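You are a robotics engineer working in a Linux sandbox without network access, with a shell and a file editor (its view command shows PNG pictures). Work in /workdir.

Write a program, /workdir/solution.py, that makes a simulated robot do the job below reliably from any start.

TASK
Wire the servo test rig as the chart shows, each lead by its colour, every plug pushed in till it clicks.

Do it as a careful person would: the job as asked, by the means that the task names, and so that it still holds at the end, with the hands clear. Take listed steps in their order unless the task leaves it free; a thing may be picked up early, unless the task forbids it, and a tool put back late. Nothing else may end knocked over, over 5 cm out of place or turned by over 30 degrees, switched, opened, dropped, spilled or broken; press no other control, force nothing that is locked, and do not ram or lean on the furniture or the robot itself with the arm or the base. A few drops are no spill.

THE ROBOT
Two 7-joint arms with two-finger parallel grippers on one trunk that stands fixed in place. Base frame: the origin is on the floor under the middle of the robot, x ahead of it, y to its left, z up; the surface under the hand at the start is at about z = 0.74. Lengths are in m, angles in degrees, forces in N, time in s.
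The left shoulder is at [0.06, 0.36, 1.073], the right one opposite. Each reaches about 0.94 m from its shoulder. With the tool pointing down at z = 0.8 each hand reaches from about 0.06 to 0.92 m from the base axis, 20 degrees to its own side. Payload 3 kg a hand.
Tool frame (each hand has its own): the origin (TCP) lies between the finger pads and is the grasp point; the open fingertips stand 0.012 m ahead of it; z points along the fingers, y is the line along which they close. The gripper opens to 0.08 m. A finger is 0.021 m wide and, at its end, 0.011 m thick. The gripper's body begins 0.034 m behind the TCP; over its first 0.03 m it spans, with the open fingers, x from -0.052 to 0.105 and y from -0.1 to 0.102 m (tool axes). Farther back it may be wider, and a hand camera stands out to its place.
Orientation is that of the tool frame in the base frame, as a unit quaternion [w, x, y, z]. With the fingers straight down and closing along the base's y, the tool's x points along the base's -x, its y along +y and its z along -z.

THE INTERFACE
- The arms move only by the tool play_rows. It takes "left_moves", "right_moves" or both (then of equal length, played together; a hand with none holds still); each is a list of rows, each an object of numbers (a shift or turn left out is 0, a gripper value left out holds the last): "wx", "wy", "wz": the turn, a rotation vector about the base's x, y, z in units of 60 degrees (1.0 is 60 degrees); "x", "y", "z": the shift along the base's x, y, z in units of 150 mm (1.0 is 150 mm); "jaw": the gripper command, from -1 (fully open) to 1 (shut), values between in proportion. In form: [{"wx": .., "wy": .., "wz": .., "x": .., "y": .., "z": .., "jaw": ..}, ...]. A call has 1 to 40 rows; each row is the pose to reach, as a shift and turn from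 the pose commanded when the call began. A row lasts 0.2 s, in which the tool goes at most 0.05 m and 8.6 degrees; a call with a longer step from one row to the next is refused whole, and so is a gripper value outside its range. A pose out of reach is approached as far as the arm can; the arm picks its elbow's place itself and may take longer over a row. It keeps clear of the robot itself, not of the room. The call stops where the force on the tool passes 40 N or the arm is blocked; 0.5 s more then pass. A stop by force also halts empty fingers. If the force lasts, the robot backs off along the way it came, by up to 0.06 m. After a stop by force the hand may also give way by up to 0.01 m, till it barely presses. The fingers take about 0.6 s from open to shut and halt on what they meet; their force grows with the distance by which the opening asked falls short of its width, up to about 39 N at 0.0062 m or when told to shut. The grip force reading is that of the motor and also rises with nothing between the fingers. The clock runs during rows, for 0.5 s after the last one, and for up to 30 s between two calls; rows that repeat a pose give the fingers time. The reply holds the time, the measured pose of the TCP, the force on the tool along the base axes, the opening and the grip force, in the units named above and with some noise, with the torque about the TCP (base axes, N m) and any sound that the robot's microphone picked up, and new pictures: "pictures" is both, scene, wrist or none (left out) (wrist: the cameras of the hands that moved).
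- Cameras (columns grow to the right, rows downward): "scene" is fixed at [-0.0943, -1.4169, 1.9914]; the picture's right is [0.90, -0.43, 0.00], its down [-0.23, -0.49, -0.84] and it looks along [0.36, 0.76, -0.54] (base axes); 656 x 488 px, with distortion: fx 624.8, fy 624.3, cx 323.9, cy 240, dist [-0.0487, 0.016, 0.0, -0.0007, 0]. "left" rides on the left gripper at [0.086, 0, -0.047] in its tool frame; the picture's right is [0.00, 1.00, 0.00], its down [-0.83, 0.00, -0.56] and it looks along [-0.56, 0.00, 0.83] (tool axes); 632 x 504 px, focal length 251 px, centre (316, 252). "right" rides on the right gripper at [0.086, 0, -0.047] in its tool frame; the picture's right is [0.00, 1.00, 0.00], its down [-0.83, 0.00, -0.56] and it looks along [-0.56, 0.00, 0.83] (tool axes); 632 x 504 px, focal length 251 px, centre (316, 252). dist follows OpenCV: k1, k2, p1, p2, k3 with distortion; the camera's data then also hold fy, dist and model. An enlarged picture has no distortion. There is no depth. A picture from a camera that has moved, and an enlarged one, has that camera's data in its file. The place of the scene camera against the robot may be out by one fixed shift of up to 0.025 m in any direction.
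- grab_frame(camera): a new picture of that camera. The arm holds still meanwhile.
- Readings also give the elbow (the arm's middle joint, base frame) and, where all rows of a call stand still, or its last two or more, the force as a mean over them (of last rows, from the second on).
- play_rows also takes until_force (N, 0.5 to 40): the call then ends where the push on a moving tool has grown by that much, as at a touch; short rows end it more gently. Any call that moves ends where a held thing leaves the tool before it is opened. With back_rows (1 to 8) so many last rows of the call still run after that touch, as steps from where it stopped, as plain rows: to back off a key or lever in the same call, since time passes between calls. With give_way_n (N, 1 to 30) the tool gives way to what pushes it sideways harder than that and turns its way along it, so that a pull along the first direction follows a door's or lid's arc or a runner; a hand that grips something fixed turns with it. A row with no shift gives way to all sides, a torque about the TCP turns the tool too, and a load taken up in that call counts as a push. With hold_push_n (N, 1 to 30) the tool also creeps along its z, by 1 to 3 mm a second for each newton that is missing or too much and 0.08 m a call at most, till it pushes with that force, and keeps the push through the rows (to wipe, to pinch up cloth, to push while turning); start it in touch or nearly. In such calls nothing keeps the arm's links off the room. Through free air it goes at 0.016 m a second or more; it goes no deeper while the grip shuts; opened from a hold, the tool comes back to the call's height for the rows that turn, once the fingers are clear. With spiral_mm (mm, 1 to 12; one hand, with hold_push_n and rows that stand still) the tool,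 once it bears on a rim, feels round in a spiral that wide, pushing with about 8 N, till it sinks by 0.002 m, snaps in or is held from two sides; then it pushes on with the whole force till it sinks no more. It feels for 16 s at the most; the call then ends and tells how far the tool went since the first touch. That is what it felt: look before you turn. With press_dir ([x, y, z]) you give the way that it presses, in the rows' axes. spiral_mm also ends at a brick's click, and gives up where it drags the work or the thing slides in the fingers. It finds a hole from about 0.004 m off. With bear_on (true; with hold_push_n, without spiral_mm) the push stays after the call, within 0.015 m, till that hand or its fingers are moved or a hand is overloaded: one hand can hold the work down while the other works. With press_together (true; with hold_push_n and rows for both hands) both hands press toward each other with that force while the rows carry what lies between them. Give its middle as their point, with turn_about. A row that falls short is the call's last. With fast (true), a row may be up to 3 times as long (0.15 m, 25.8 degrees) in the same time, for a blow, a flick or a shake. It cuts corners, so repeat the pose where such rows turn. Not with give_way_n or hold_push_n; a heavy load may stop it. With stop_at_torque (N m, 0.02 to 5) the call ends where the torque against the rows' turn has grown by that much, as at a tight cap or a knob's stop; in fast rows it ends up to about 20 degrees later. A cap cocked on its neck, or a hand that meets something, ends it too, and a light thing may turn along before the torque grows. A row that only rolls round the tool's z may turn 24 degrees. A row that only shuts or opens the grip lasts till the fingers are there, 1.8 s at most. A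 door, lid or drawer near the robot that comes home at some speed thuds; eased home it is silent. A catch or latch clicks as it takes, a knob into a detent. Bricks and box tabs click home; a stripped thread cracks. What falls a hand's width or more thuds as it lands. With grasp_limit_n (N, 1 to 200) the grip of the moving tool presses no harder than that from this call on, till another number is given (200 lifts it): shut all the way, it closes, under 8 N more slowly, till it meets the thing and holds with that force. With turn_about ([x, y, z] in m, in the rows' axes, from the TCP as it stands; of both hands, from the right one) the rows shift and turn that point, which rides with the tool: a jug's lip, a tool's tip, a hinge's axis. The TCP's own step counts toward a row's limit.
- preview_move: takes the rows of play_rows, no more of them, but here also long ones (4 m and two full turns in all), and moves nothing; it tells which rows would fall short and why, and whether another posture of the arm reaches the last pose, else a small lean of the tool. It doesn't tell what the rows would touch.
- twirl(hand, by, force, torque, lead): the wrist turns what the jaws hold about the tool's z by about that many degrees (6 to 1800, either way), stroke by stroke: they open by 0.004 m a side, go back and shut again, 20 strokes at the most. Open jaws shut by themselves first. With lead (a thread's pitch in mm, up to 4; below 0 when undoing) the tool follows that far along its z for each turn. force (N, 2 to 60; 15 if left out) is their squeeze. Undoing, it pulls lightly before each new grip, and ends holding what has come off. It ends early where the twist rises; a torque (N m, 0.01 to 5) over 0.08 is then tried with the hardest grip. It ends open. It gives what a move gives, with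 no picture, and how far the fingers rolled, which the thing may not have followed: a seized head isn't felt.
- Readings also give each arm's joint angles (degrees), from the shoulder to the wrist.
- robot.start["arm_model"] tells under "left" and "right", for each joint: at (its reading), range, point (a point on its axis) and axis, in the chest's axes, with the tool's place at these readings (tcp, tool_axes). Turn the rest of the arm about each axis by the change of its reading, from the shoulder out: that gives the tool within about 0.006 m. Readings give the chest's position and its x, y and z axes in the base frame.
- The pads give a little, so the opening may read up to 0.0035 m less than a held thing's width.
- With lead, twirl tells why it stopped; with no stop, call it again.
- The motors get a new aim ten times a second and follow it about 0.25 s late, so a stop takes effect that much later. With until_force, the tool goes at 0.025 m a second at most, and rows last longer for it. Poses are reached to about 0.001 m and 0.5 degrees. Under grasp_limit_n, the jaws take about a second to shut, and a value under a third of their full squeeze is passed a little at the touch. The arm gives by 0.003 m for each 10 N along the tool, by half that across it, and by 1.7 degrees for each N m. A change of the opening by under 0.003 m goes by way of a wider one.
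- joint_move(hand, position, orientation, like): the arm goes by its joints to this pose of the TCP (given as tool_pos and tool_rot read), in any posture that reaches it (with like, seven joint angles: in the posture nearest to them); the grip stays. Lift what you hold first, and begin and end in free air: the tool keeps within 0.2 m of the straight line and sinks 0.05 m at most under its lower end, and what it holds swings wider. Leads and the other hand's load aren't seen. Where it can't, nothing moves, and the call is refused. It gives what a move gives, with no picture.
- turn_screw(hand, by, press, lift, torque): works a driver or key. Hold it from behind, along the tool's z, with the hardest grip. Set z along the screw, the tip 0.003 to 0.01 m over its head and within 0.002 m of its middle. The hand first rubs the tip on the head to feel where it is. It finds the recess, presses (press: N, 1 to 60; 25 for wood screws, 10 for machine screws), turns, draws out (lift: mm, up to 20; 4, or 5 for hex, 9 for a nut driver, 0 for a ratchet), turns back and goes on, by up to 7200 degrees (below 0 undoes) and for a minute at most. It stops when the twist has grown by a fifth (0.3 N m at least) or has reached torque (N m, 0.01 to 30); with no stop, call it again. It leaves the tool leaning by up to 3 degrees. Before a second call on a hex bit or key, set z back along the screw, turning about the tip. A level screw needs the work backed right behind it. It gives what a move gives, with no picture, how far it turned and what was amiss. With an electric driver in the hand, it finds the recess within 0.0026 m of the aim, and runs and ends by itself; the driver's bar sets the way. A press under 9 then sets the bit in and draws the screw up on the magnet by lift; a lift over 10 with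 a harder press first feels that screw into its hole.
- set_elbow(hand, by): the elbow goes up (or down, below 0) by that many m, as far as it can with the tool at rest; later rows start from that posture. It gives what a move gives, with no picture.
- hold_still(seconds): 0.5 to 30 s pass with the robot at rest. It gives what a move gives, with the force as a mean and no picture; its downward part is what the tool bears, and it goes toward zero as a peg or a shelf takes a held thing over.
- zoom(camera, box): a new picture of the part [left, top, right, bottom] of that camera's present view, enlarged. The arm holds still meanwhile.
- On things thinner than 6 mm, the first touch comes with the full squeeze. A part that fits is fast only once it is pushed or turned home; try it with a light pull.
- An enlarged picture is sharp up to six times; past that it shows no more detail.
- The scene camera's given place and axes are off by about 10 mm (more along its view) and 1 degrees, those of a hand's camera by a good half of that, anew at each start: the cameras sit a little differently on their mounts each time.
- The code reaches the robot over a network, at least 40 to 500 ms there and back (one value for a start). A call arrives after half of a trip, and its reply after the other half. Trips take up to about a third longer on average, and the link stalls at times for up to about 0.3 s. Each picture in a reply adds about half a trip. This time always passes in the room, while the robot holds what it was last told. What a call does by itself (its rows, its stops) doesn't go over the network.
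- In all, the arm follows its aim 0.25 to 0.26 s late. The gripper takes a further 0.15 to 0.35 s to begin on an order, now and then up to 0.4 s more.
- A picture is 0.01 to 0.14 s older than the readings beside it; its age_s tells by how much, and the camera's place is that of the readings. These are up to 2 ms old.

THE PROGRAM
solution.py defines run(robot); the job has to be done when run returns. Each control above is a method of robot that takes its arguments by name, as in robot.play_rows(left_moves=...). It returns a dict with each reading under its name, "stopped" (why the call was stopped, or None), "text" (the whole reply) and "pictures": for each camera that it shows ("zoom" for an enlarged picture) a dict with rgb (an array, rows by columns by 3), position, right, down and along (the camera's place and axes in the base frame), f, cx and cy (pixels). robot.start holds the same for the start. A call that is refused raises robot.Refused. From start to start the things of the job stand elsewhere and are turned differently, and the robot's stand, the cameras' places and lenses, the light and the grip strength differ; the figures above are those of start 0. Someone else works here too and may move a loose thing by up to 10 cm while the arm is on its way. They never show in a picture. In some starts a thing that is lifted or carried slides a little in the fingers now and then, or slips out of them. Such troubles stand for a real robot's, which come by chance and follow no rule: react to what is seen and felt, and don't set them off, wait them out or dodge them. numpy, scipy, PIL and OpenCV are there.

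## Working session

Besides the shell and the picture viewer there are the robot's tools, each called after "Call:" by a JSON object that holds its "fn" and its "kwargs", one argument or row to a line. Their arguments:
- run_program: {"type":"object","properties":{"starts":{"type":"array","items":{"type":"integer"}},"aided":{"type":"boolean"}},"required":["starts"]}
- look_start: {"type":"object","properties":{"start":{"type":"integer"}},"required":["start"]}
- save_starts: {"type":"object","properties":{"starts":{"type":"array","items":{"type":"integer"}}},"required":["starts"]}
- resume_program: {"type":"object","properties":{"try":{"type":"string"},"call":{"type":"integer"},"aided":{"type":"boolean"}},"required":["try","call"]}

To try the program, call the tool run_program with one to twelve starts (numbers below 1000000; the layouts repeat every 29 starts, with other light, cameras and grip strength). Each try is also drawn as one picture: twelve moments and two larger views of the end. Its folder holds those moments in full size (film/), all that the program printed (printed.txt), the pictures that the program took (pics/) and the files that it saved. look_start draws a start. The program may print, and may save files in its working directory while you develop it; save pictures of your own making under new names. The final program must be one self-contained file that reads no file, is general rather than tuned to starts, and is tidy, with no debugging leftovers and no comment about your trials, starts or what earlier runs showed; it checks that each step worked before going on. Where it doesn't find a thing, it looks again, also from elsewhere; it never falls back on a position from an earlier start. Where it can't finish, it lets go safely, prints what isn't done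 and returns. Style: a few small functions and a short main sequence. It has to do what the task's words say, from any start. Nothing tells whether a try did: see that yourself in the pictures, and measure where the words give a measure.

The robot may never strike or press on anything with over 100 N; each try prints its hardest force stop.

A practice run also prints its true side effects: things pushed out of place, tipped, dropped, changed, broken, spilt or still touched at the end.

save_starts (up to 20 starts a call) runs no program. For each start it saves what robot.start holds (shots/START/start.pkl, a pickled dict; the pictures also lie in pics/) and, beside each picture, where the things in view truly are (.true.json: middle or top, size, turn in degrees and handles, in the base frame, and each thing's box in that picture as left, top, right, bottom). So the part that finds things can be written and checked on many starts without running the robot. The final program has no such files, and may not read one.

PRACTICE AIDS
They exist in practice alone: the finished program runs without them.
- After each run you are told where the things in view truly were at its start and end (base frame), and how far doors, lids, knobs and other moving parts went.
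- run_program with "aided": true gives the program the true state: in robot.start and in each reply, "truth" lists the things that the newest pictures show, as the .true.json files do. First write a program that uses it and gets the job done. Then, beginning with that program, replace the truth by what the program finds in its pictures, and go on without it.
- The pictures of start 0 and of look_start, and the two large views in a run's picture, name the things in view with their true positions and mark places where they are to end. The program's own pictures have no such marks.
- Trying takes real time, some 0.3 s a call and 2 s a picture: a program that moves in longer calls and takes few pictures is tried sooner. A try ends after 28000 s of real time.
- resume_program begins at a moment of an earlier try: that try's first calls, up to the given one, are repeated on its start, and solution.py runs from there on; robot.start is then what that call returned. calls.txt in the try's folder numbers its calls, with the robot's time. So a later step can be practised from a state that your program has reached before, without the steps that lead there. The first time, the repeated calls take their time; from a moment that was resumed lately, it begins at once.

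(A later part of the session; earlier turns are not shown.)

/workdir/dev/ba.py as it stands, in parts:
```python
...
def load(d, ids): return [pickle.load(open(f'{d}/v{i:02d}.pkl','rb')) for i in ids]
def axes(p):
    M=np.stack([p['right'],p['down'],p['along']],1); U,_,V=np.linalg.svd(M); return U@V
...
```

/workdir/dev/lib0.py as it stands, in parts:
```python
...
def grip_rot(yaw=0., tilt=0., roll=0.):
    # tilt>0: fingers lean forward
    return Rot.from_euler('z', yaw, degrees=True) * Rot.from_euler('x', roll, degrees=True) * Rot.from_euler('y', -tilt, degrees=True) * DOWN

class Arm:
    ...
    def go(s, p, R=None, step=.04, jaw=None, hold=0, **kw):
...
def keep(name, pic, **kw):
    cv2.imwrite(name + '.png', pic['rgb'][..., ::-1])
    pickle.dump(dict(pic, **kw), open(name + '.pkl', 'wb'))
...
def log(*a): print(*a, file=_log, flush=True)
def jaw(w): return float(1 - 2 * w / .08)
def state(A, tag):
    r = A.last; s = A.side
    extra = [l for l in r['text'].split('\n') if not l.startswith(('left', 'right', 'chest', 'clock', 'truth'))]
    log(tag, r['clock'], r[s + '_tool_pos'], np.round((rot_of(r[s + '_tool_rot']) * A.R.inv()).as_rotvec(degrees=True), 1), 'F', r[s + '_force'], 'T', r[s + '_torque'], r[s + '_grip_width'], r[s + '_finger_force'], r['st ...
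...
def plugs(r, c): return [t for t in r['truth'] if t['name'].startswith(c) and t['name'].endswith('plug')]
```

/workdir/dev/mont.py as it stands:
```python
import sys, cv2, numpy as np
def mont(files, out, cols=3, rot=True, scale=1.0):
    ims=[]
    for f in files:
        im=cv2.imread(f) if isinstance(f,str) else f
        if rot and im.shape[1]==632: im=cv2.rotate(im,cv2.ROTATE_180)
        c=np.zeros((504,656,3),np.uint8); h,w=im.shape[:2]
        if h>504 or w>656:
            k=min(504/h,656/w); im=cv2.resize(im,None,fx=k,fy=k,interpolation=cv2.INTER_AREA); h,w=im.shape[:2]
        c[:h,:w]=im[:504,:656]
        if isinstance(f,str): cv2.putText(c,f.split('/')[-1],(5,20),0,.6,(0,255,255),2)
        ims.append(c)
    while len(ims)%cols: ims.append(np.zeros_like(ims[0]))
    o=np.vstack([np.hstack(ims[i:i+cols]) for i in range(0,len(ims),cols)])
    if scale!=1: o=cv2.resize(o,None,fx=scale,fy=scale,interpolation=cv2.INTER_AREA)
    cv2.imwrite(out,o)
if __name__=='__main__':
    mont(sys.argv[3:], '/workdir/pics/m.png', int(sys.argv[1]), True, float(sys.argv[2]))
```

```bash
cd /workdir/runs; cd $(ls -d */ | tail -1); cat log.txt; python3 ../../dev/mont.py 4 0.75 down0.png pre0.png prez0.png inz0.png away0.png top.png pre1.png prez1.png inz1.png away1.png end.png
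```

```text
above 5.3 [0.6494, 0.1516, 0.8057] [ 0.1 -0.1  0. ] F [-0.2, 0.2, 0.8] T [-0.03, -0.04, 0.0] 0.0317 0.0 None []
 settle 7.9 [0.6494, 0.1523, 0.775] [ 0.1 -0.1  0. ] F [0.0, 0.8, 0.3] T [0.01, -0.04, 0.01] 0.0317 0.1 None []
 settle 9.1 [0.6495, 0.1523, 0.7751] [ 0.1 -0.1  0. ] F [0.2, 0.5, 0.1] T [0.01, 0.02, 0.0] 0.0317 0.1 None []
down 10.8 [0.65, 0.152, 0.7558] [ 0.1 -0.1  0. ] F [-0.7, 0.8, 0.0] T [0.0, -0.03, -0.05] 0.0317 0.0 None []
shut 12.5 [0.6499, 0.1522, 0.7557] [ 0.1 -0.1  0. ] F [-0.3, -0.5, -0.3] T [0.0, -0.01, 0.01] 0.015 39.2 None []
up 14.2 [0.6502, 0.1517, 0.7895] [-0. -0.  0.] F [0.2, 0.3, 0.0] T [-0.03, -0.03, -0.04] 0.015 39.3 None []
 settle 17.6 [0.7223, 0.2144, 0.79] [ 0.2  0.1 -0.1] F [0.5, 0.2, -0.3] T [-0.01, -0.03, 0.0] 0.015 38.5 None []
 settle 18.8 [0.7223, 0.2144, 0.79] [ 0.2  0.2 -0.1] F [0.5, 0.3, -1.2] T [0.01, -0.01, -0.02] 0.015 39.7 None []
pre 18.8 [0.7223, 0.2144, 0.79] [ 0.2  0.2 -0.1] F [0.5, 0.3, -1.2] T [0.01, -0.01, -0.02] 0.015 39.7 None []
[{'name': 'yellow stop plug', 'centre': [0.709, 0.191, 0.747], 'size': [0.016, 0.015, 0.052], 'yaw': -134.0, 'tilt': 90, 'foot_top_z': [0.74, 0.755]}, {'name': 'yellow stop plug', 'centre': [0.729, 0.214, 0.782], 'size': [0.016, 0.015, 0.052], 'yaw': -90.0, 'tilt': 90, 'foot_top_z': [0.774, 0.79]}]
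push3 22.4 [0.7286, 0.215, 0.7901] [0.2 0.1 0. ] F [0.3, 0.9, -0.8] T [0.0, 0.0, -0.01] 0.015 38.8 None []
push4 24.1 [0.7302, 0.2144, 0.79] [ 0.2  0.1 -0.1] F [0.0, 0.2, -0.2] T [0.03, 0.0, -0.01] 0.015 38.9 None []
push5 25.8 [0.7323, 0.2146, 0.7903] [ 0.2  0.1 -0.1] F [0.5, -0.7, 0.4] T [-0.02, -0.01, -0.02] 0.015 38.9 None []
push6 27.4 [0.7335, 0.2141, 0.7895] [ 0.1  0.2 -0.2] F [-2.1, -1.5, 1.4] T [-0.05, -0.01, -0.09] 0.015 38.8 None []
push7 29.1 [0.7354, 0.2133, 0.7901] [ 0.1  0.1 -0.2] F [-1.8, -2.6, 1.9] T [-0.03, -0.04, -0.09] 0.015 39.6 None []
push8 30.8 [0.7371, 0.2131, 0.79] [ 0.1  0.2 -0.2] F [-4.3, -4.5, 1.3] T [-0.03, -0.01, -0.09] 0.015 38.8 None []
push9 32.5 [0.7394, 0.213, 0.7902] [ 0.1  0.2 -0.1] F [-2.4, -1.7, 0.2] T [-0.03, 0.0, -0.1] 0.015 38.8 None []
push10 34.1 [0.7409, 0.2131, 0.7901] [ 0.1  0.3 -0.2] F [-4.8, -2.4, 1.5] T [0.02, 0.01, -0.05] 0.015 39.0 None []
push11 35.8 [0.7416, 0.2132, 0.7902] [ 0.1  0.3 -0.2] F [-8.4, -2.8, 1.6] T [0.0, 0.0, -0.12] 0.015 38.6 None []
push12 37.4 [0.7441, 0.213, 0.7899] [ 0.1  0.3 -0.1] F [-8.1, -1.8, 0.7] T [-0.01, 0.01, -0.03] 0.015 38.5 None []
push13 39.0 [0.7462, 0.213, 0.7901] [ 0.1  0.2 -0.1] F [-7.7, -1.6, 3.1] T [-0.01, -0.02, -0.08] 0.015 39.2 None ['heard: snap']
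push14 40.6 [0.7464, 0.2129, 0.7902] [ 0.3  0.3 -0.2] F [-14.1, -1.6, 5.5] T [-0.02, -0.07, -0.02] 0.015 38.9 None []
push15 42.3 [0.7465, 0.2129, 0.7902] [ 0.3  0.4 -0.2] F [-20.3, -0.9, 4.7] T [0.02, -0.08, -0.04] 0.015 39.0 None []
[{'name': 'yellow stop plug', 'centre': [0.731, 0.186, 0.747], 'size': [0.016, 0.015, 0.052], 'yaw': -137.0, 'tilt': 90, 'foot_top_z': [0.74, 0.755]}, {'name': 'yellow stop plug', 'centre': [0.753, 0.213, 0.782], 'size': [0.016, 0.015, 0.052], 'yaw': -90.0, 'tilt': 90, 'foot_top_z': [0.774, 0.79]}]
open 45.9 [0.7464, 0.2129, 0.7902] [ 0.3  0.4 -0.2] F [0.0, 0.6, -0.1] T [-0.01, 0.02, -0.02] 0.0278 0.0 None []
away 47.7 [0.742, 0.2142, 0.8296] [ 0.   0.1 -0.2] F [0.2, 0.0, 0.5] T [0.0, -0.03, 0.0] 0.0278 0.1 None []
[{'name': 'yellow stop plug', 'centre': [0.731, 0.186, 0.747], 'size': [0.016, 0.015, 0.052], 'yaw': -137.0, 'tilt': 90, 'foot_top_z': [0.74, 0.755]}, {'name': 'yellow stop plug', 'centre': [0.753, 0.213, 0.782], 'size': [0.016, 0.015, 0.052], 'yaw': -90.0, 'tilt': 90, 'foot_top_z': [0.774, 0.79]}]
above 53.5 [0.7259, 0.191, 0.8073] [-0.1  0.1 -0.1] F [-0.1, -0.5, 0.9] T [0.01, -0.01, 0.04] 0.032 0.1 None []
 settle 56.8 [0.7264, 0.1915, 0.798] [0. 0. 0.] F [-3.4, -1.5, 6.0] T [0.14, -0.04, 0.06] 0.0332 0.1 stopped in row 2 (left hand): the force on the tool passed its limit at 43 N (the readings are from after the stop); the commanded pose is now the measured one ['stops so far: 2, the hardest at 43 N', 'stopped in row 2 (left hand): the force on the tool passed its limit at 43 N (the readings are from after the stop); the commanded pose is now the measured one']
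 settle 58.0 [0.7265, 0.1917, 0.7933] [ 0.8 -1.3  0.3] F [-12.5, 1.3, 34.3] T [0.79, -0.36, 0.34] 0.0287 0.0 None ['stops so far: 2, the hardest at 43 N']
down 59.2 [0.7271, 0.1914, 0.7966] [0. 0. 0.] F [-5.5, -0.9, 8.2] T [0.16, -0.05, 0.06] 0.0289 0.0 stopped in row 1 (left hand): the force on the tool passed its limit at 48 N (the readings are from after the stop); the commanded pose is now the measured one ['stops so far: 3, the hardest at 48 N', 'stopped in row 1 (left hand): the force on the tool passed its limit at 48 N (the readings are from after the stop); the commanded pose is now the measured one']
shut 60.8 [0.7271, 0.1926, 0.791] [-0.5  0.5 -0.1] F [-0.2, -0.5, 0.3] T [0.03, -0.01, 0.03] 0.0 30.4 None ['stops so far: 3, the hardest at 48 N']
up 62.6 [0.7275, 0.1923, 0.8264] [-0.5  0.5 -0.1] F [-0.3, 0.4, 0.4] T [-0.01, 0.02, -0.02] 0.0 30.1 None ['stops so far: 3, the hardest at 48 N']
 settle 66.9 [0.7217, 0.3855, 0.7901] [-0.9 -0.2 -0.1] F [0.2, 0.8, 0.8] T [0.03, 0.03, -0.04] 0.0 29.7 None ['stops so far: 3, the hardest at 48 N']
 settle 68.1 [0.7223, 0.3865, 0.7901] [-0.9 -0.2 -0.1] F [-0.1, -0.2, 0.2] T [0.01, -0.02, 0.0] 0.0 30.2 None ['stops so far: 3, the hardest at 48 N']
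pre 68.1 [0.7223, 0.3865, 0.7901] [-0.9 -0.2 -0.1] F [-0.1, -0.2, 0.2] T [0.01, -0.02, 0.0] 0.0 30.2 None ['stops so far: 3, the hardest at 48 N']
[{'name': 'yellow stop plug', 'centre': [0.731, 0.186, 0.747], 'size': [0.016, 0.015, 0.052], 'yaw': -136.0, 'tilt': 90, 'foot_top_z': [0.74, 0.755]}, {'name': 'yellow stop plug', 'centre': [0.751, 0.213, 0.781], 'size': [0.016, 0.015, 0.052], 'yaw': -89.0, 'tilt': 92, 'foot_top_z': [0.771, 0.792]}]
push3 71.7 [0.7281, 0.3862, 0.7912] [-0.9 -0.2 -0.1] F [0.5, 0.0, 0.4] T [0.0, 0.02, 0.0] 0.0 29.8 None ['stops so far: 3, the hardest at 48 N']
push4 73.3 [0.7299, 0.3866, 0.7914] [-0.9 -0.2 -0.1] F [0.3, 0.7, 1.1] T [0.01, 0.02, 0.0] 0.0 30.5 None ['stops so far: 3, the hardest at 48 N']
push5 74.9 [0.7321, 0.3861, 0.791] [-0.9 -0.2 -0.1] F [-0.3, 0.4, 0.6] T [-0.01, -0.04, 0.0] 0.0 30.1 None ['stops so far: 3, the hardest at 48 N']
push6 76.5 [0.7344, 0.3867, 0.7909] [-0.9 -0.2 -0.1] F [-0.6, 0.3, -0.8] T [0.05, -0.01, -0.02] 0.0 30.3 None ['stops so far: 3, the hardest at 48 N']
push7 78.2 [0.7359, 0.386, 0.7904] [-0.9 -0.2 -0.1] F [0.5, -0.1, 1.0] T [-0.02, 0.02, 0.0] 0.0 30.4 None ['stops so far: 3, the hardest at 48 N']
push8 79.8 [0.7382, 0.3865, 0.7907] [-0.9 -0.2 -0.1] F [0.0, 0.5, 0.1] T [0.0, -0.01, -0.01] 0.0 30.4 None ['stops so far: 3, the hardest at 48 N']
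push9 81.4 [0.7408, 0.3867, 0.7909] [-0.9 -0.2 -0.1] F [0.0, -0.8, -0.3] T [0.01, 0.01, 0.01] 0.0 30.3 None ['stops so far: 3, the hardest at 48 N']
push10 83.1 [0.7417, 0.3863, 0.7907] [-0.9 -0.2 -0.1] F [-0.6, -1.1, -0.3] T [0.0, 0.0, 0.02] 0.0 30.1 None ['stops so far: 3, the hardest at 48 N']
push11 84.8 [0.7442, 0.3862, 0.7907] [-0.9 -0.2 -0.1] F [0.1, 0.6, 0.2] T [0.0, 0.0, 0.01] 0.0 30.2 None ['stops so far: 3, the hardest at 48 N']
push12 86.4 [0.7464, 0.3865, 0.7912] [-0.9 -0.2 -0.1] F [0.3, -0.2, 0.7] T [0.01, 0.0, -0.02] 0.0 29.9 None ['stops so far: 3, the hardest at 48 N']
push13 88.1 [0.7479, 0.386, 0.7904] [-0.9 -0.2 -0.1] F [0.0, -1.4, 0.1] T [-0.02, -0.04, 0.0] 0.0 30.4 None ['stops so far: 3, the hardest at 48 N']
push14 89.7 [0.7502, 0.3859, 0.7902] [-0.9 -0.2 -0.1] F [0.4, -0.3, 0.2] T [0.02, 0.01, 0.0] 0.0 30.6 None ['stops so far: 3, the hardest at 48 N']
push15 91.3 [0.7518, 0.3864, 0.7914] [-0.9 -0.1 -0.1] F [-2.5, 1.1, 0.6] T [0.03, -0.02, 0.01] 0.0 30.2 None ['stops so far: 3, the hardest at 48 N']
[{'name': 'yellow stop plug', 'centre': [0.731, 0.186, 0.747], 'size': [0.016, 0.015, 0.052], 'yaw': -136.0, 'tilt': 90, 'foot_top_z': [0.74, 0.755]}, {'name': 'yellow stop plug', 'centre': [0.751, 0.213, 0.781], 'size': [0.016, 0.015, 0.052], 'yaw': -89.0, 'tilt': 92, 'foot_top_z': [0.771, 0.792]}]
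open 93.9 [0.7517, 0.387, 0.7914] [-0.8 -0.1  0. ] F [-4.2, 2.3, 1.5] T [0.04, 0.02, -0.04] 0.0279 0.0 None ['stops so far: 3, the hardest at 48 N']
away 95.7 [0.7422, 0.3864, 0.8312] [-0.8 -0.1  0. ] F [0.3, 0.0, -0.7] T [0.04, 0.0, 0.04] 0.0282 0.0 None ['stops so far: 3, the hardest at 48 N']
[{'name': 'yellow stop plug', 'centre': [0.731, 0.186, 0.747], 'size': [0.016, 0.015, 0.052], 'yaw': -136.0, 'tilt': 90, 'foot_top_z': [0.74, 0.755]}, {'name': 'yellow stop plug', 'centre': [0.751, 0.213, 0.781], 'size': [0.016, 0.015, 0.052], 'yaw': -89.0, 'tilt': 92, 'foot_top_z': [0.771, 0.792]}]
```

View /workdir/pics/m.png

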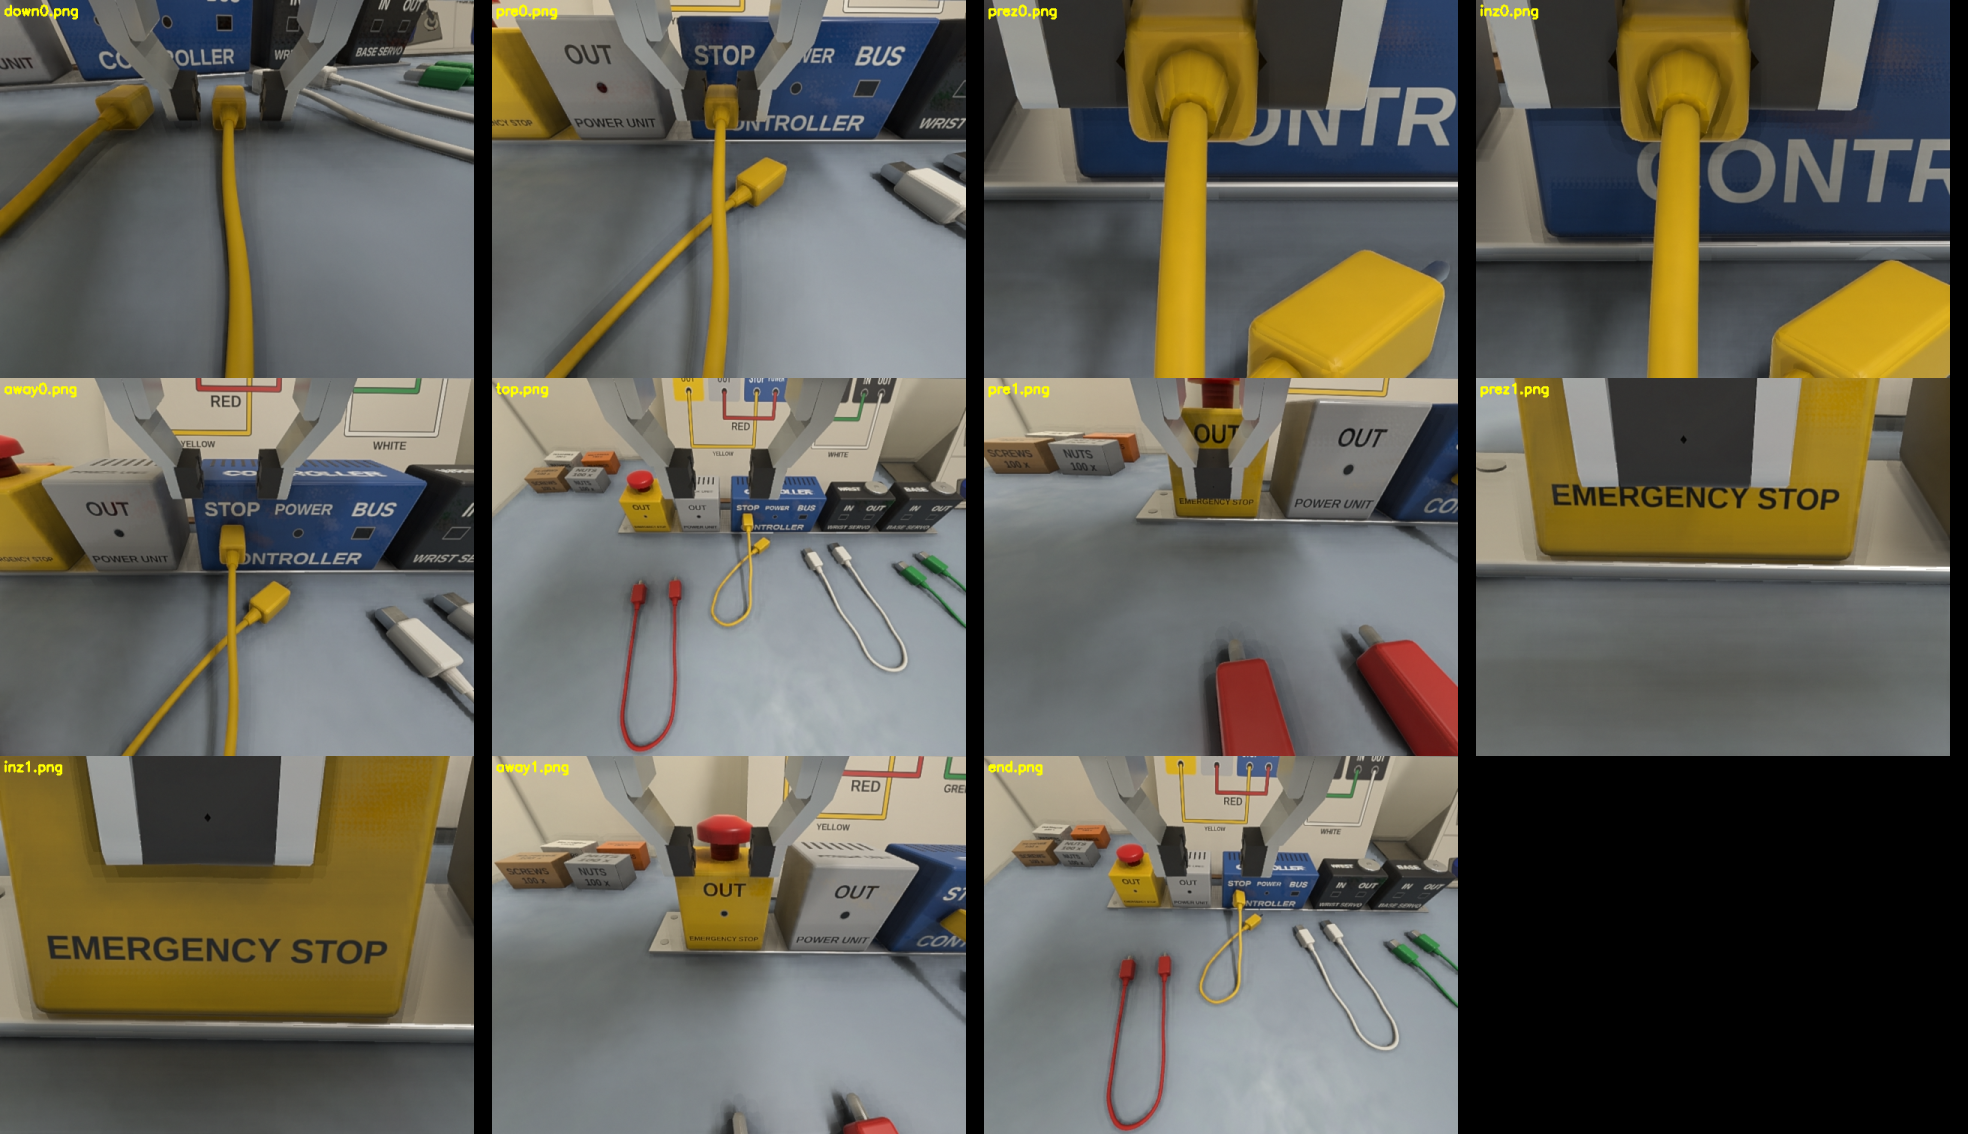

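```bash
cd /workdir; cat >> dev/lib0.py <<'EOF'
def tell(r, c, tag):
    log(tag, r['clock'], [(t['centre'], t['yaw'] + 90, t['tilt']) for t in plugs(r, c)], [t['centre'] for t in r['truth'] if t['name'].startswith(c) and t['name'].endswith('lead')])
def pick(A, c, yaw, back=.007, z=.7555, w=.032, tilt=15):
    d = np.array([np.cos(np.radians(yaw)), np.sin(np.radians(yaw)), 0])
    g = np.r_[c[:2], z] - d * back
    A.go(g + [0, 0, .06], grip_rot(yaw, tilt), jaw=jaw(w))
    A.go(g, until_force=6); state(A, 'down')
    A.go(A.p, jaw=1.); state(A, 'shut')
EOF
cat > dev/e4.py <<'EOF'
def run(robot):
    L, R = Arm(robot, 'left'), Arm(robot, 'right')
    R.go([.62,-.25,.90], grip_rot(70, 20), pictures='both')
    A = L
    pick(A, (.656,.15), -20)
    n = 0
    def step(p, yaw=0, shot=False):
        nonlocal n
        r = A.go(p, grip_rot(yaw, 15), step=.02); tell(r, 'yellow', (p, yaw))
        if shot:
            keep('s%d' % n, robot.zoom(camera='right', box=[166,130,466,370])['pictures']['zoom']); n += 1
    step([.65,.15,.79], -20, True)
    step([.58,.2,.79], 0)
    step([.52,.2,.79], 0)
    step([.55,.2,.79], 0)
    step([.60,.2,.79], 0, True)
    step([.60,.15,.79], 0)
    step([.60,.10,.79], 0, True)
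    step([.60,.2,.79], 0)
    step([.60,.25,.79], 0, True)
    step([.60,.2,.85], 0, True)
    step([.60,.2,.92], 0, True)
    step([.60,.2,1.0], 0, True)
    step([.60,.2,.79], 0, True)
    step([.60,.2,.79], 45)
    step([.60,.2,.79], 0)
    step([.60,.2,.79], -45)
    step([.60,.2,.79], 0)
    step([.60,.2,.7555], 0)
    r=A.go(A.p, jaw=jaw(.03)); tell(r,'yellow','open')
    step([.60,.2,.9], 0, True)
EOF
cat dev/lib0.py dev/e4.py > solution.py
```

```text
(no output)
```

Call:
{"fn": "run_program", "kwargs": {
  "starts": [0],
  "aided": true
}}

```text
start 0: the program ran to its end; ended at 52 s after 33 calls; force stops 0; side effects: none; picture: runs/006_start0/film.png
truly, at the start (base frame, m): yellow stop lead middle [0.569, 0.209, 0.743]; yellow stop plug middle [0.674, 0.199, 0.747], turned -110.0 degrees; yellow stop plug middle [0.656, 0.15, 0.747], turned -110.0 degrees; red power lead middle [0.54, 0.337, 0.743]; red power plug middle [0.636, 0.375, 0.747], turned -83.0 degrees; red power plug middle [0.642, 0.323, 0.747], turned -83.0 degrees; green bus lead middle [0.587, -0.111, 0.743]; green bus plug middle [0.669, -0.046, 0.747], turned -66.0 degrees; green bus plug middle [0.69, -0.094, 0.747], turned -66.0 degrees; white bus lead middle [0.605, 0.056, 0.743]; white bus plug middle [0.698, 0.104, 0.747], turned -77.0 degrees; white bus plug middle [0.71, 0.054, 0.747], turned -77.0 degrees; green trial ball middle [0.715, -0.295, 0.758], turned 90.0 degrees; red trial ball middle [0.715, -0.345, 0.758], turned 90.0 degrees; orange jaw middle [0.566, -0.386, 0.748], turned 120.0 degrees; white jaw middle [0.628, -0.387, 0.748], turned 120.0 degrees
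truly, at the end (base frame, m): yellow stop lead middle [0.514, 0.234, 0.743]; yellow stop plug middle [0.618, 0.233, 0.747], turned -107.0 degrees; yellow stop plug middle [0.609, 0.199, 0.747], turned -91.0 degrees; red power lead middle [0.54, 0.337, 0.743]; red power plug middle [0.636, 0.375, 0.747], turned -83.0 degrees; red power plug middle [0.642, 0.323, 0.747], turned -83.0 degrees; green bus lead middle [0.587, -0.111, 0.743]; green bus plug middle [0.669, -0.046, 0.747], turned -66.0 degrees; green bus plug middle [0.69, -0.094, 0.747], turned -66.0 degrees; white bus lead middle [0.605, 0.056, 0.743]; white bus plug middle [0.698, 0.104, 0.747], turned -77.0 degrees; white bus plug middle [0.71, 0.054, 0.747], turned -77.0 degrees; green trial ball middle [0.715, -0.295, 0.758], turned 90.0 degrees; red trial ball middle [0.715, -0.345, 0.758], turned 90.0 degrees; white jaw middle [0.628, -0.387, 0.748], turned 120.0 degrees; orange jaw middle [0.566, -0.386, 0.748], turned 120.0 degrees
```

```bash
cd /workdir/runs; cd $(ls -d */ | tail -1); cat log.txt; python3 ../../dev/mont.py 3 0.7 s?.png
```

```text
down 9.3 [0.6484, 0.1524, 0.7563] [ 0.1 -0.1 -0.2] F [0.1, 0.1, -1.3] T [-0.04, 0.02, -0.01] 0.0312 0.0 None []
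shut 10.8 [0.6484, 0.1525, 0.7561] [ 0.1 -0.1 -0.2] F [0.4, 0.0, -0.6] T [0.01, 0.03, 0.02] 0.0149 39.0 None []
([0.65, 0.15, 0.79], -20) 12.1 [([0.674, 0.199, 0.747], -20.0, 90), ([0.657, 0.148, 0.782], -21.0, 90)] [[0.57, 0.205, 0.753]]
([0.58, 0.2, 0.79], 0) 14.4 [([0.654, 0.206, 0.747], -30.0, 90), ([0.588, 0.2, 0.782], -1.0, 90)] [[0.539, 0.249, 0.752]]
([0.52, 0.2, 0.79], 0) 15.9 [([0.623, 0.217, 0.747], -26.0, 90), ([0.529, 0.201, 0.78], 0.0, 93)] [[0.498, 0.256, 0.751]]
([0.55, 0.2, 0.79], 0) 17.1 [([0.601, 0.223, 0.747], -25.0, 90), ([0.559, 0.201, 0.782], 0.0, 93)] [[0.49, 0.248, 0.752]]
([0.6, 0.2, 0.79], 0) 18.6 [([0.603, 0.223, 0.747], -20.0, 90), ([0.609, 0.2, 0.782], 0.0, 93)] [[0.508, 0.224, 0.752]]
([0.6, 0.15, 0.79], 0) 20.8 [([0.609, 0.223, 0.747], 2.0, 90), ([0.609, 0.15, 0.781], 0.0, 93)] [[0.509, 0.184, 0.752]]
([0.6, 0.1, 0.79], 0) 22.3 [([0.609, 0.222, 0.747], 19.0, 90), ([0.609, 0.101, 0.781], 0.0, 93)] [[0.512, 0.151, 0.752]]
([0.6, 0.2, 0.79], 0) 24.7 [([0.608, 0.223, 0.747], -4.0, 90), ([0.608, 0.2, 0.781], 0.0, 93)] [[0.508, 0.212, 0.752]]
([0.6, 0.25, 0.79], 0) 26.1 [([0.608, 0.226, 0.747], -25.0, 90), ([0.609, 0.249, 0.782], 0.0, 93)] [[0.513, 0.256, 0.752]]
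([0.6, 0.2, 0.85], 0) 28.2 [([0.612, 0.224, 0.747], -13.0, 90), ([0.608, 0.201, 0.842], 0.0, 93)] [[0.513, 0.217, 0.783]]
([0.6, 0.2, 0.92], 0) 30.4 [([0.617, 0.224, 0.753], -7.0, 65), ([0.607, 0.2, 0.912], 0.0, 93)] [[0.521, 0.22, 0.835]]
([0.6, 0.2, 1.0], 0) 32.6 [([0.618, 0.233, 0.755], 95.0, 56), ([0.608, 0.2, 0.991], 0.0, 93)] [[0.535, 0.204, 0.879]]
([0.6, 0.2, 0.79], 0) 36.1 [([0.611, 0.227, 0.747], -7.0, 90), ([0.609, 0.2, 0.782], 0.0, 93)] [[0.51, 0.217, 0.752]]
([0.6, 0.2, 0.79], 45) 38.8 [([0.612, 0.226, 0.747], 12.0, 90), ([0.606, 0.206, 0.781], 45.0, 93)] [[0.52, 0.174, 0.752]]
([0.6, 0.2, 0.79], 0) 41.1 [([0.609, 0.227, 0.747], 0.0, 90), ([0.609, 0.2, 0.781], 0.0, 93)] [[0.509, 0.21, 0.752]]
([0.6, 0.2, 0.79], -45) 43.5 [([0.614, 0.229, 0.747], -34.0, 90), ([0.606, 0.194, 0.781], -44.0, 93)] [[0.525, 0.262, 0.753]]
([0.6, 0.2, 0.79], 0) 45.7 [([0.617, 0.228, 0.747], -24.0, 90), ([0.608, 0.2, 0.781], 0.0, 93)] [[0.516, 0.235, 0.752]]
([0.6, 0.2, 0.7555], 0) 47.0 [([0.617, 0.228, 0.747], -22.0, 90), ([0.609, 0.199, 0.748], 0.0, 92)] [[0.515, 0.234, 0.743]]
open 48.9 [([0.618, 0.233, 0.747], -17.0, 90), ([0.609, 0.199, 0.747], -1.0, 90)] [[0.514, 0.234, 0.743]]
([0.6, 0.2, 0.9], 0) 51.4 [([0.618, 0.233, 0.747], -17.0, 90), ([0.609, 0.199, 0.747], -1.0, 90)] [[0.514, 0.234, 0.743]]
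```

View /workdir/pics/m.png

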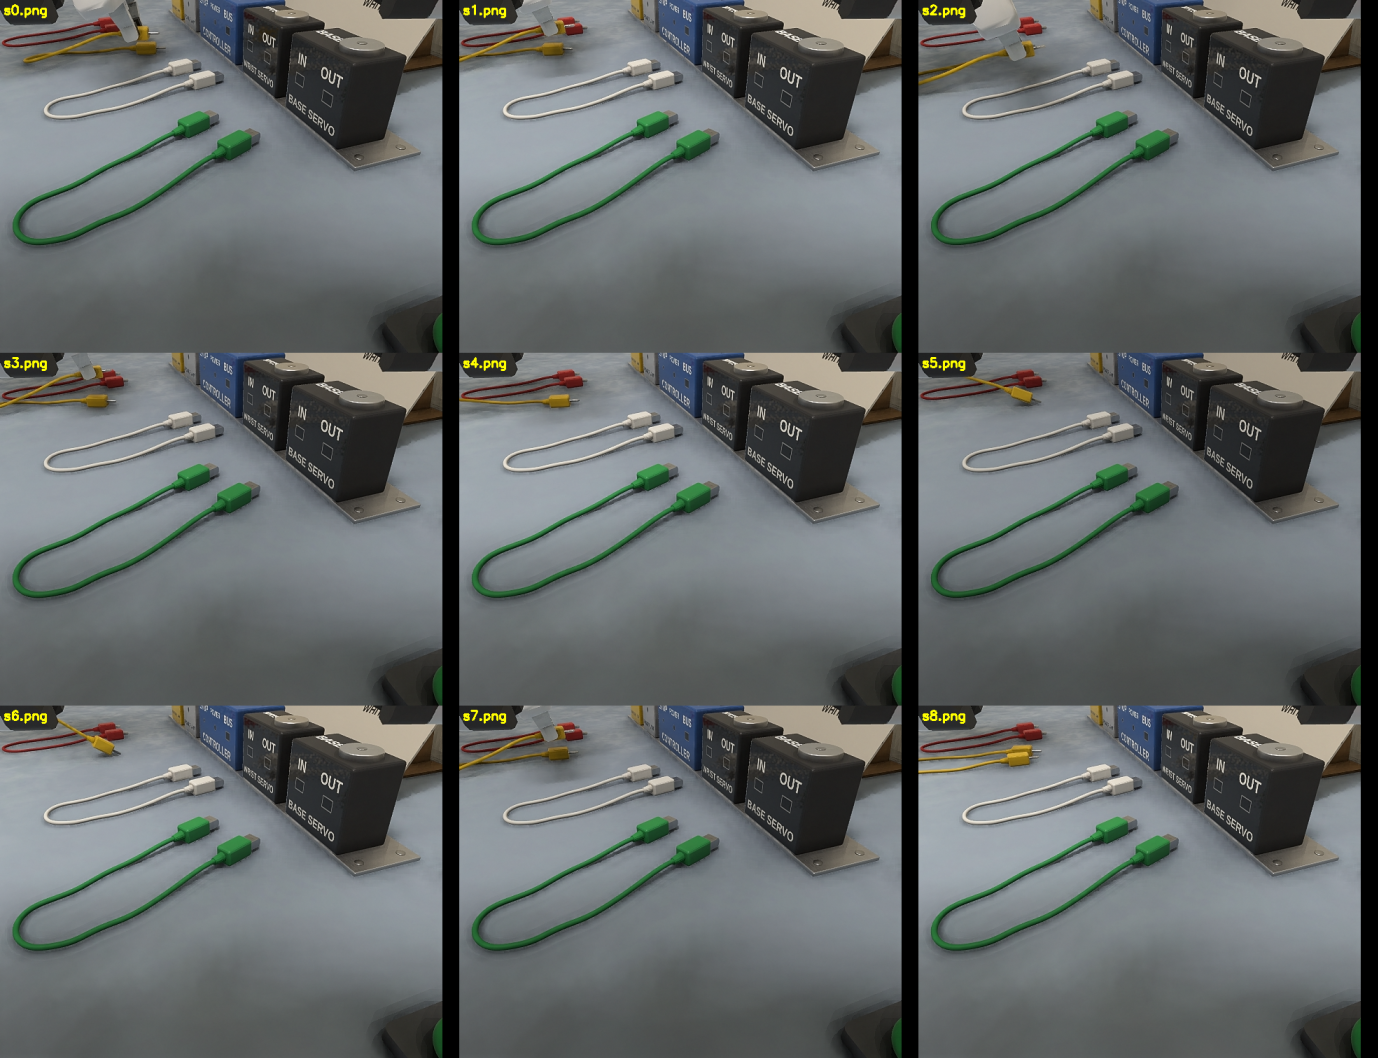

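```bash
cd /workdir; cat > dev/q3.py <<'EOF'
import sys, json, glob; sys.path.insert(0,'dev')
from ba import *
B=pickle.load(open('dev/ba.pkl','rb'))
def fix(v,y):
    A=axes(v); return v['position']+A@y[:3], A@Rot.from_rotvec(y[3:]).as_matrix()
def sample(v,y,Pts):
    C,A=fix(v,y); Q=(Pts-C)@A
    u=Q[...,0]/Q[...,2]*v['f']+v['cx']-.5; w=Q[...,1]/Q[...,2]*v['f']+v['cy']-.5
    return cv2.remap(v['rgb'],u.astype('f'),w.astype('f'),cv2.INTER_CUBIC)
ims=[]
for name,y in (('bz0',.296),('bz0',.214),('bz1',.166),('bz1',.1175),('bz2',.047)):
    v=pickle.load(open(f'runs/003_start0/{name}.pkl','rb'))
    a,b=np.meshgrid(np.arange(.008,-.008,-.00005),np.arange(.009,-.009,-.00005),indexing='ij')
    im=sample(v,B[0,'left'],np.stack([.765+0*a,y+b,.782+a],-1))
    for k in range(0,360,20): cv2.line(im,(k,0),(k,15),(0,255,255),1); cv2.line(im,(0,k),(15,k),(0,255,255),1)
    ims.append(im)
    g=im.mean(2); print(name,y,'row',g[160,20::4].astype(int).tolist()[:40]); 
cv2.imwrite('pics/m.png',np.hstack(ims)[...,::-1])
for s in range(29):
    T={}
    for f in glob.glob(f'shots/{s}/pics/*.true.json'):
        for t in json.load(open(f))['things']: T[t['name'],tuple(t['centre'])]=t
    ball=[t['centre'] for t in T.values() if t['name']=='green trial ball'][0]
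    print(s,ball,' '.join(f"{t['name'][0]}{t['centre'][0]*1e3:.0f},{(t['centre'][1]-ball[1]-.46)*1e3:.0f},{t['yaw']+90:.0f}"+('' if t['centre'][2]==.747 and t['tilt']==90 else f"(z{t['centre'][2]},t{t['tilt']})") for t in sorted(T.values(),key=lambda t:t['name']) if 'plug' in t['name']))
EOF
python3 dev/q3.py
```

```text
bz0 0.296 row [99, 98, 96, 98, 99, 99, 97, 97, 97, 99, 98, 98, 97, 98, 97, 97, 99, 99, 100, 99, 84, 89, 92, 73, 41, 27, 29, 28, 29, 30, 29, 28, 29, 31, 29, 29, 31, 30, 29, 29]
bz0 0.214 row [58, 59, 56, 55, 56, 58, 58, 59, 59, 59, 56, 55, 55, 57, 58, 59, 59, 59, 58, 57, 58, 60, 60, 60, 57, 57, 79, 108, 113, 114, 88, 34, 24, 32, 31, 30, 31, 33, 32, 30]
bz1 0.166 row [58, 58, 56, 54, 55, 56, 56, 58, 60, 58, 55, 55, 57, 58, 58, 58, 58, 57, 57, 56, 56, 73, 96, 101, 89, 55, 32, 31, 33, 33, 33, 32, 34, 34, 32, 33, 34, 33, 32, 33]
bz1 0.1175 row [66, 65, 61, 72, 111, 117, 112, 52, 32, 39, 41, 41, 42, 42, 40, 38, 40, 38, 43, 42, 43, 41, 42, 43, 46, 45, 45, 44, 46, 45, 44, 45, 46, 45, 45, 44, 45, 45, 45, 46]
bz2 0.047 row [45, 77, 108, 109, 87, 38, 33, 37, 36, 36, 37, 37, 37, 38, 37, 37, 37, 38, 39, 38, 37, 37, 36, 38, 37, 37, 36, 37, 38, 35, 35, 35, 36, 37, 36, 36, 36, 35, 35, 34]
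0 [0.715, -0.295, 0.758] g669,-211,24 g690,-259,24 r636,210,7 r642,158,7 w698,-61,13 w710,-111,13 y674,34,-20 y656,-15,-20
1 [0.715, -0.345, 0.758] g661,-201,4 g664,-253,4 r708,217,-14 r696,166,-14 w680,-81,0 w680,-133,0 y666,120,18 y682,70,18
2 [0.715, -0.295, 0.758] g662,-202,26 g685,-249,26 r642,167,-29 r617,121,-29 w659,-74,27 w683,-120,27 y700,112,17 y715,63,17
3 [0.715, -0.395, 0.758] g672,-208,28 g696,-254,28 r655,207,-26 r632,161,-26 w660,-79,2 w662,-131,2 y677,44,20 y695,-5,20
4 [0.715, -0.395, 0.758] g619,-163,17 g634,-213,17 r665,184,-3 r663,132,-3 w661,-59,-10 w652,-110,-10 y709,84,-17 y694,34,-17
5 [0.715, -0.395, 0.758] g586,-92,2 g588,-144,2 r717,198,-36 r686,156,-36 w698,-105,-12 w688,-156,-12 y666,50,-19 y650,1,-19
6 [0.715, -0.345, 0.758] g700,-197,-26 g677,-243,-26 r707,264,11 r718,213,11 w705,-86,-19 w689,-135,-19 y669,100,8 y676,49,8
7 [0.715, -0.395, 0.758] g718,-152,4 g722,-204,4 r635,169,-13 r623,118,-13 w661,-22,-4 w657,-74,-4 y716,67,-1 y714,15,-1
8 [0.715, -0.395, 0.758] g689,-180,-15 g676,-230,-15 r709,230,11 r719,179,11 w638,5,-2 w636,-47,-2 y671,101,-15 y658,51,-15Traceback (most recent call last):
  File "/workdir/dev/q3.py", line 23, in <module>
    ball=[t['centre'] for t in T.values() if t['name']=='green trial ball'][0]
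         ~~~~~~~~~~~~~~~~~~~~~~~~~~~~~~~~~~~~~~~~~~~~~~~~~~~~~~~~~~~~~~~~~~^^^
IndexError: list index out of range
```

View /workdir/pics/m.png

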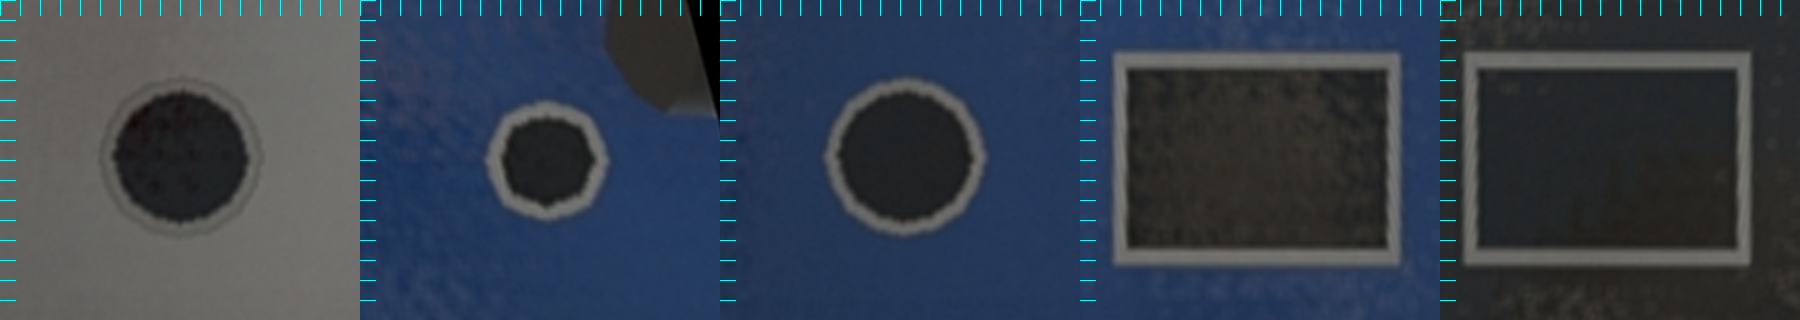

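```bash
cd /workdir; cat > dev/q4.py <<'EOF'
import sys, json, glob; sys.path.insert(0,'dev')
from ba import *
np.set_printoptions(suppress=True,linewidth=170)
N=np.array([[0,1,0],[-.8268,0,-.5625],[-.5625,0,.8268]]).T
for s in (0,2,13):
  for ids in (range(10),range(10,20)):
    V=load(f'runs/004_start{s}',ids)
    d=np.array([v['position']-axes(v)@N.T@[.086,0,-.047]-v['pos'] for v in V])*1e3
    e=np.array([v['position']-axes(v)@N.T@[.086,0,-.047]-v['cmd'] for v in V])*1e3
    r=np.array([Rot.from_matrix(axes(v)@N.T@Rot.from_quat(np.roll(v['rot'],-1)).as_matrix().T).as_rotvec(degrees=True) for v in V])
    print(s,d.mean(0).round(2),d.std(0).round(2),e.mean(0).round(2),e.std(0).round(2),r.mean(0).round(2),r.std(0).round(2))
for s in range(29):
    T={}
    for f in glob.glob(f'shots/{s}/pics/*.true.json'):
        for t in json.load(open(f))['things']: T[t['name'],tuple(t['centre'])]=t
    ball=[t['centre'][1]+{'g':0,'r':.05,'y':.1}[t['name'][0]] for t in T.values() if 'ball' in t['name']]+[np.nan]
    if s>8: print(s,round(ball[0]+.46,3),' '.join(f"{t['name'][0]}{t['centre'][0]*1e3:.0f},{(t['centre'][1]-np.nan_to_num(ball[0]+.46))*1e3:.0f},{t['yaw']+90:.0f}"+('' if t['centre'][2]==.747 and t['tilt']==90 else f"(z{t['centre'][2]},t{t['tilt']})") for t in sorted(T.values(),key=lambda t:t['name']) if 'plug' in t['name']))
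EOF
python3 dev/q4.py; cat runs/003_start0/pics/003_zoom.json
```

```text
0 [0.45 0.85 0.54] [0.09 0.17 0.14] [0.21 0.82 0.36] [0.59 0.5  0.59] [-0.06  0.05 -0.02] [0.05 0.04 0.05]
0 [ 0.68 -0.54 -0.13] [0.17 0.21 0.14] [ 0.55 -0.57 -0.04] [0.4  0.31 0.41] [-0.09  0.03 -0.03] [0.03 0.03 0.05]
2 [-1.21  0.63  0.83] [0.18 0.19 0.15] [-0.64  0.93  0.62] [0.6  0.77 0.64] [-0.02 -0.07 -0.02] [0.04 0.03 0.04]
2 [ 0.82  0.73 -0.31] [0.16 0.1  0.22] [ 0.63  0.35 -0.82] [0.46 0.6  0.61] [-0.   -0.05 -0.  ] [0.03 0.05 0.07]
13 [-1.27 -0.74  0.6 ] [0.16 0.23 0.13] [-1.09 -0.79  0.86] [0.51 0.66 0.73] [0.02 0.08 0.03] [0.05 0.03 0.04]
13 [-0.04  1.08 -0.49] [0.12 0.13 0.13] [-0.21  0.92 -0.9 ] [0.54 0.78 0.6 ] [0.03 0.09 0.03] [0.04 0.05 0.05]
9 nan g610,21,0(z0.748,t89) g611,-31,1 r649,325,21 r668,276,21 w717,48,1 w718,-4,1 y659,169,13 y671,118,13
10 0.065 g633,-156,-32 g605,-200,-32 r671,229,-20 r653,180,-20 w683,-4,2 w684,-56,2 y693,90,-25 y672,43,-25
11 0.065 g679,-235,14 g691,-285,14 r641,185,-32 r613,141,-32 w680,-107,7 w686,-159,7 y664,30,2 y666,-22,2
12 0.065 g680,-200,-34 g639,-234,-35 r624,109,-14 r606,60,-15(z0.748,t89) w655,-31,28 w688,-73,28 y693,76,-14 y677,26,-17
13 0.015 g587,-143,-9 g579,-195,-9 r616,167,23 r636,118,26(z0.748,t89) w699,-106,19 w717,-155,19 y698,40,-24 y680,-9,-22
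14 0.065 g697,-219,-27 g673,-266,-27 r638,222,11 r648,171,11 w679,-28,25 w701,-75,25 y665,94,-17 y650,44,-17
15 0.115 g664,-166,17 g679,-216,17 r610,183,17 r625,134,17 w714,-39,-22 w695,-88,-22 y667,61,5 y668,7,5(z0.748,t90)
16 0.065 g627,-141,-21 g609,-190,-21 r598,186,36 r628,144,36 w715,-41,-7 w709,-92,-7 y660,37,-25 y640,-11,-21
17 nan g686,-170,-29 g662,-213,-32 r628,210,-15 r615,160,-15 w712,-46,4 w719,-96,0 y659,77,11 y668,26,11
18 0.065 g661,-178,14 g674,-228,15 r681,233,-24 r660,185,-24 w692,-65,-18 w676,-114,-18 y681,95,24 y702,47,24
19 0.165 g668,-207,19 g686,-256,19 r669,198,-18 r653,148,-18 w677,-65,-4 w673,-117,-4 y673,68,-18 y656,18,-18
20 0.065 g607,-160,-19 g590,-209,-19 r714,229,6 r720,177,6 w708,-58,-24 w681,-102,-27 y683,63,-1 y676,24,0
21 0.115 g649,-192,-22 g629,-240,-22 r675,169,-25 r653,122,-25 w722,-69,-1 w721,-121,-1 y681,34,-22 y662,-14,-22
22 0.065 g700,-182,17 g716,-232,17 r688,260,16 r701,210,15 w656,-18,-30 w630,-63,-30 y703,115,-14 y683,69,-19
23 0.115 g677,-231,30 g702,-276,30 r656,222,-25 r634,175,-25 w692,-53,-4 w688,-105,-4 y644,43,-3 y641,-9,-3
24 0.065 g623,-173,8 g630,-225,8 r663,224,23 r684,176,23 w647,-35,26 w669,-82,26 y711,65,2 y713,13,2
25 0.065 g582,-90,-2 g580,-142,-2 r666,220,16 r680,170,16 w689,-48,-14 w676,-98,-14 y687,116,21 y706,67,21
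26 0.115 g576,-140,16(z0.748,t89) g590,-190,16 r668,247,24 r690,199,24 w652,-79,18 w669,-129,18 y699,123,11 y709,72,11
27 0.065 g662,-192,5 g667,-243,5 r699,176,-21 r681,127,-21 w659,-32,20 w676,-81,20 y674,84,8 y681,32,8
28 0.115 g685,-171,-4 g681,-223,-4 r675,164,0 r676,112,0 w677,-80,-20 w660,-129,-19 y646,61,2 y648,9,2
{"position": [-0.0943, -1.4169, 1.9914], "right": [0.9046, -0.4263, 0.0], "down": [-0.2314, -0.4911, -0.8398], "along": [0.358, 0.7597, -0.5429], "f": 2030.7, "cx": 275.3, "cy": 293.2, "age_s": 0.038}
```

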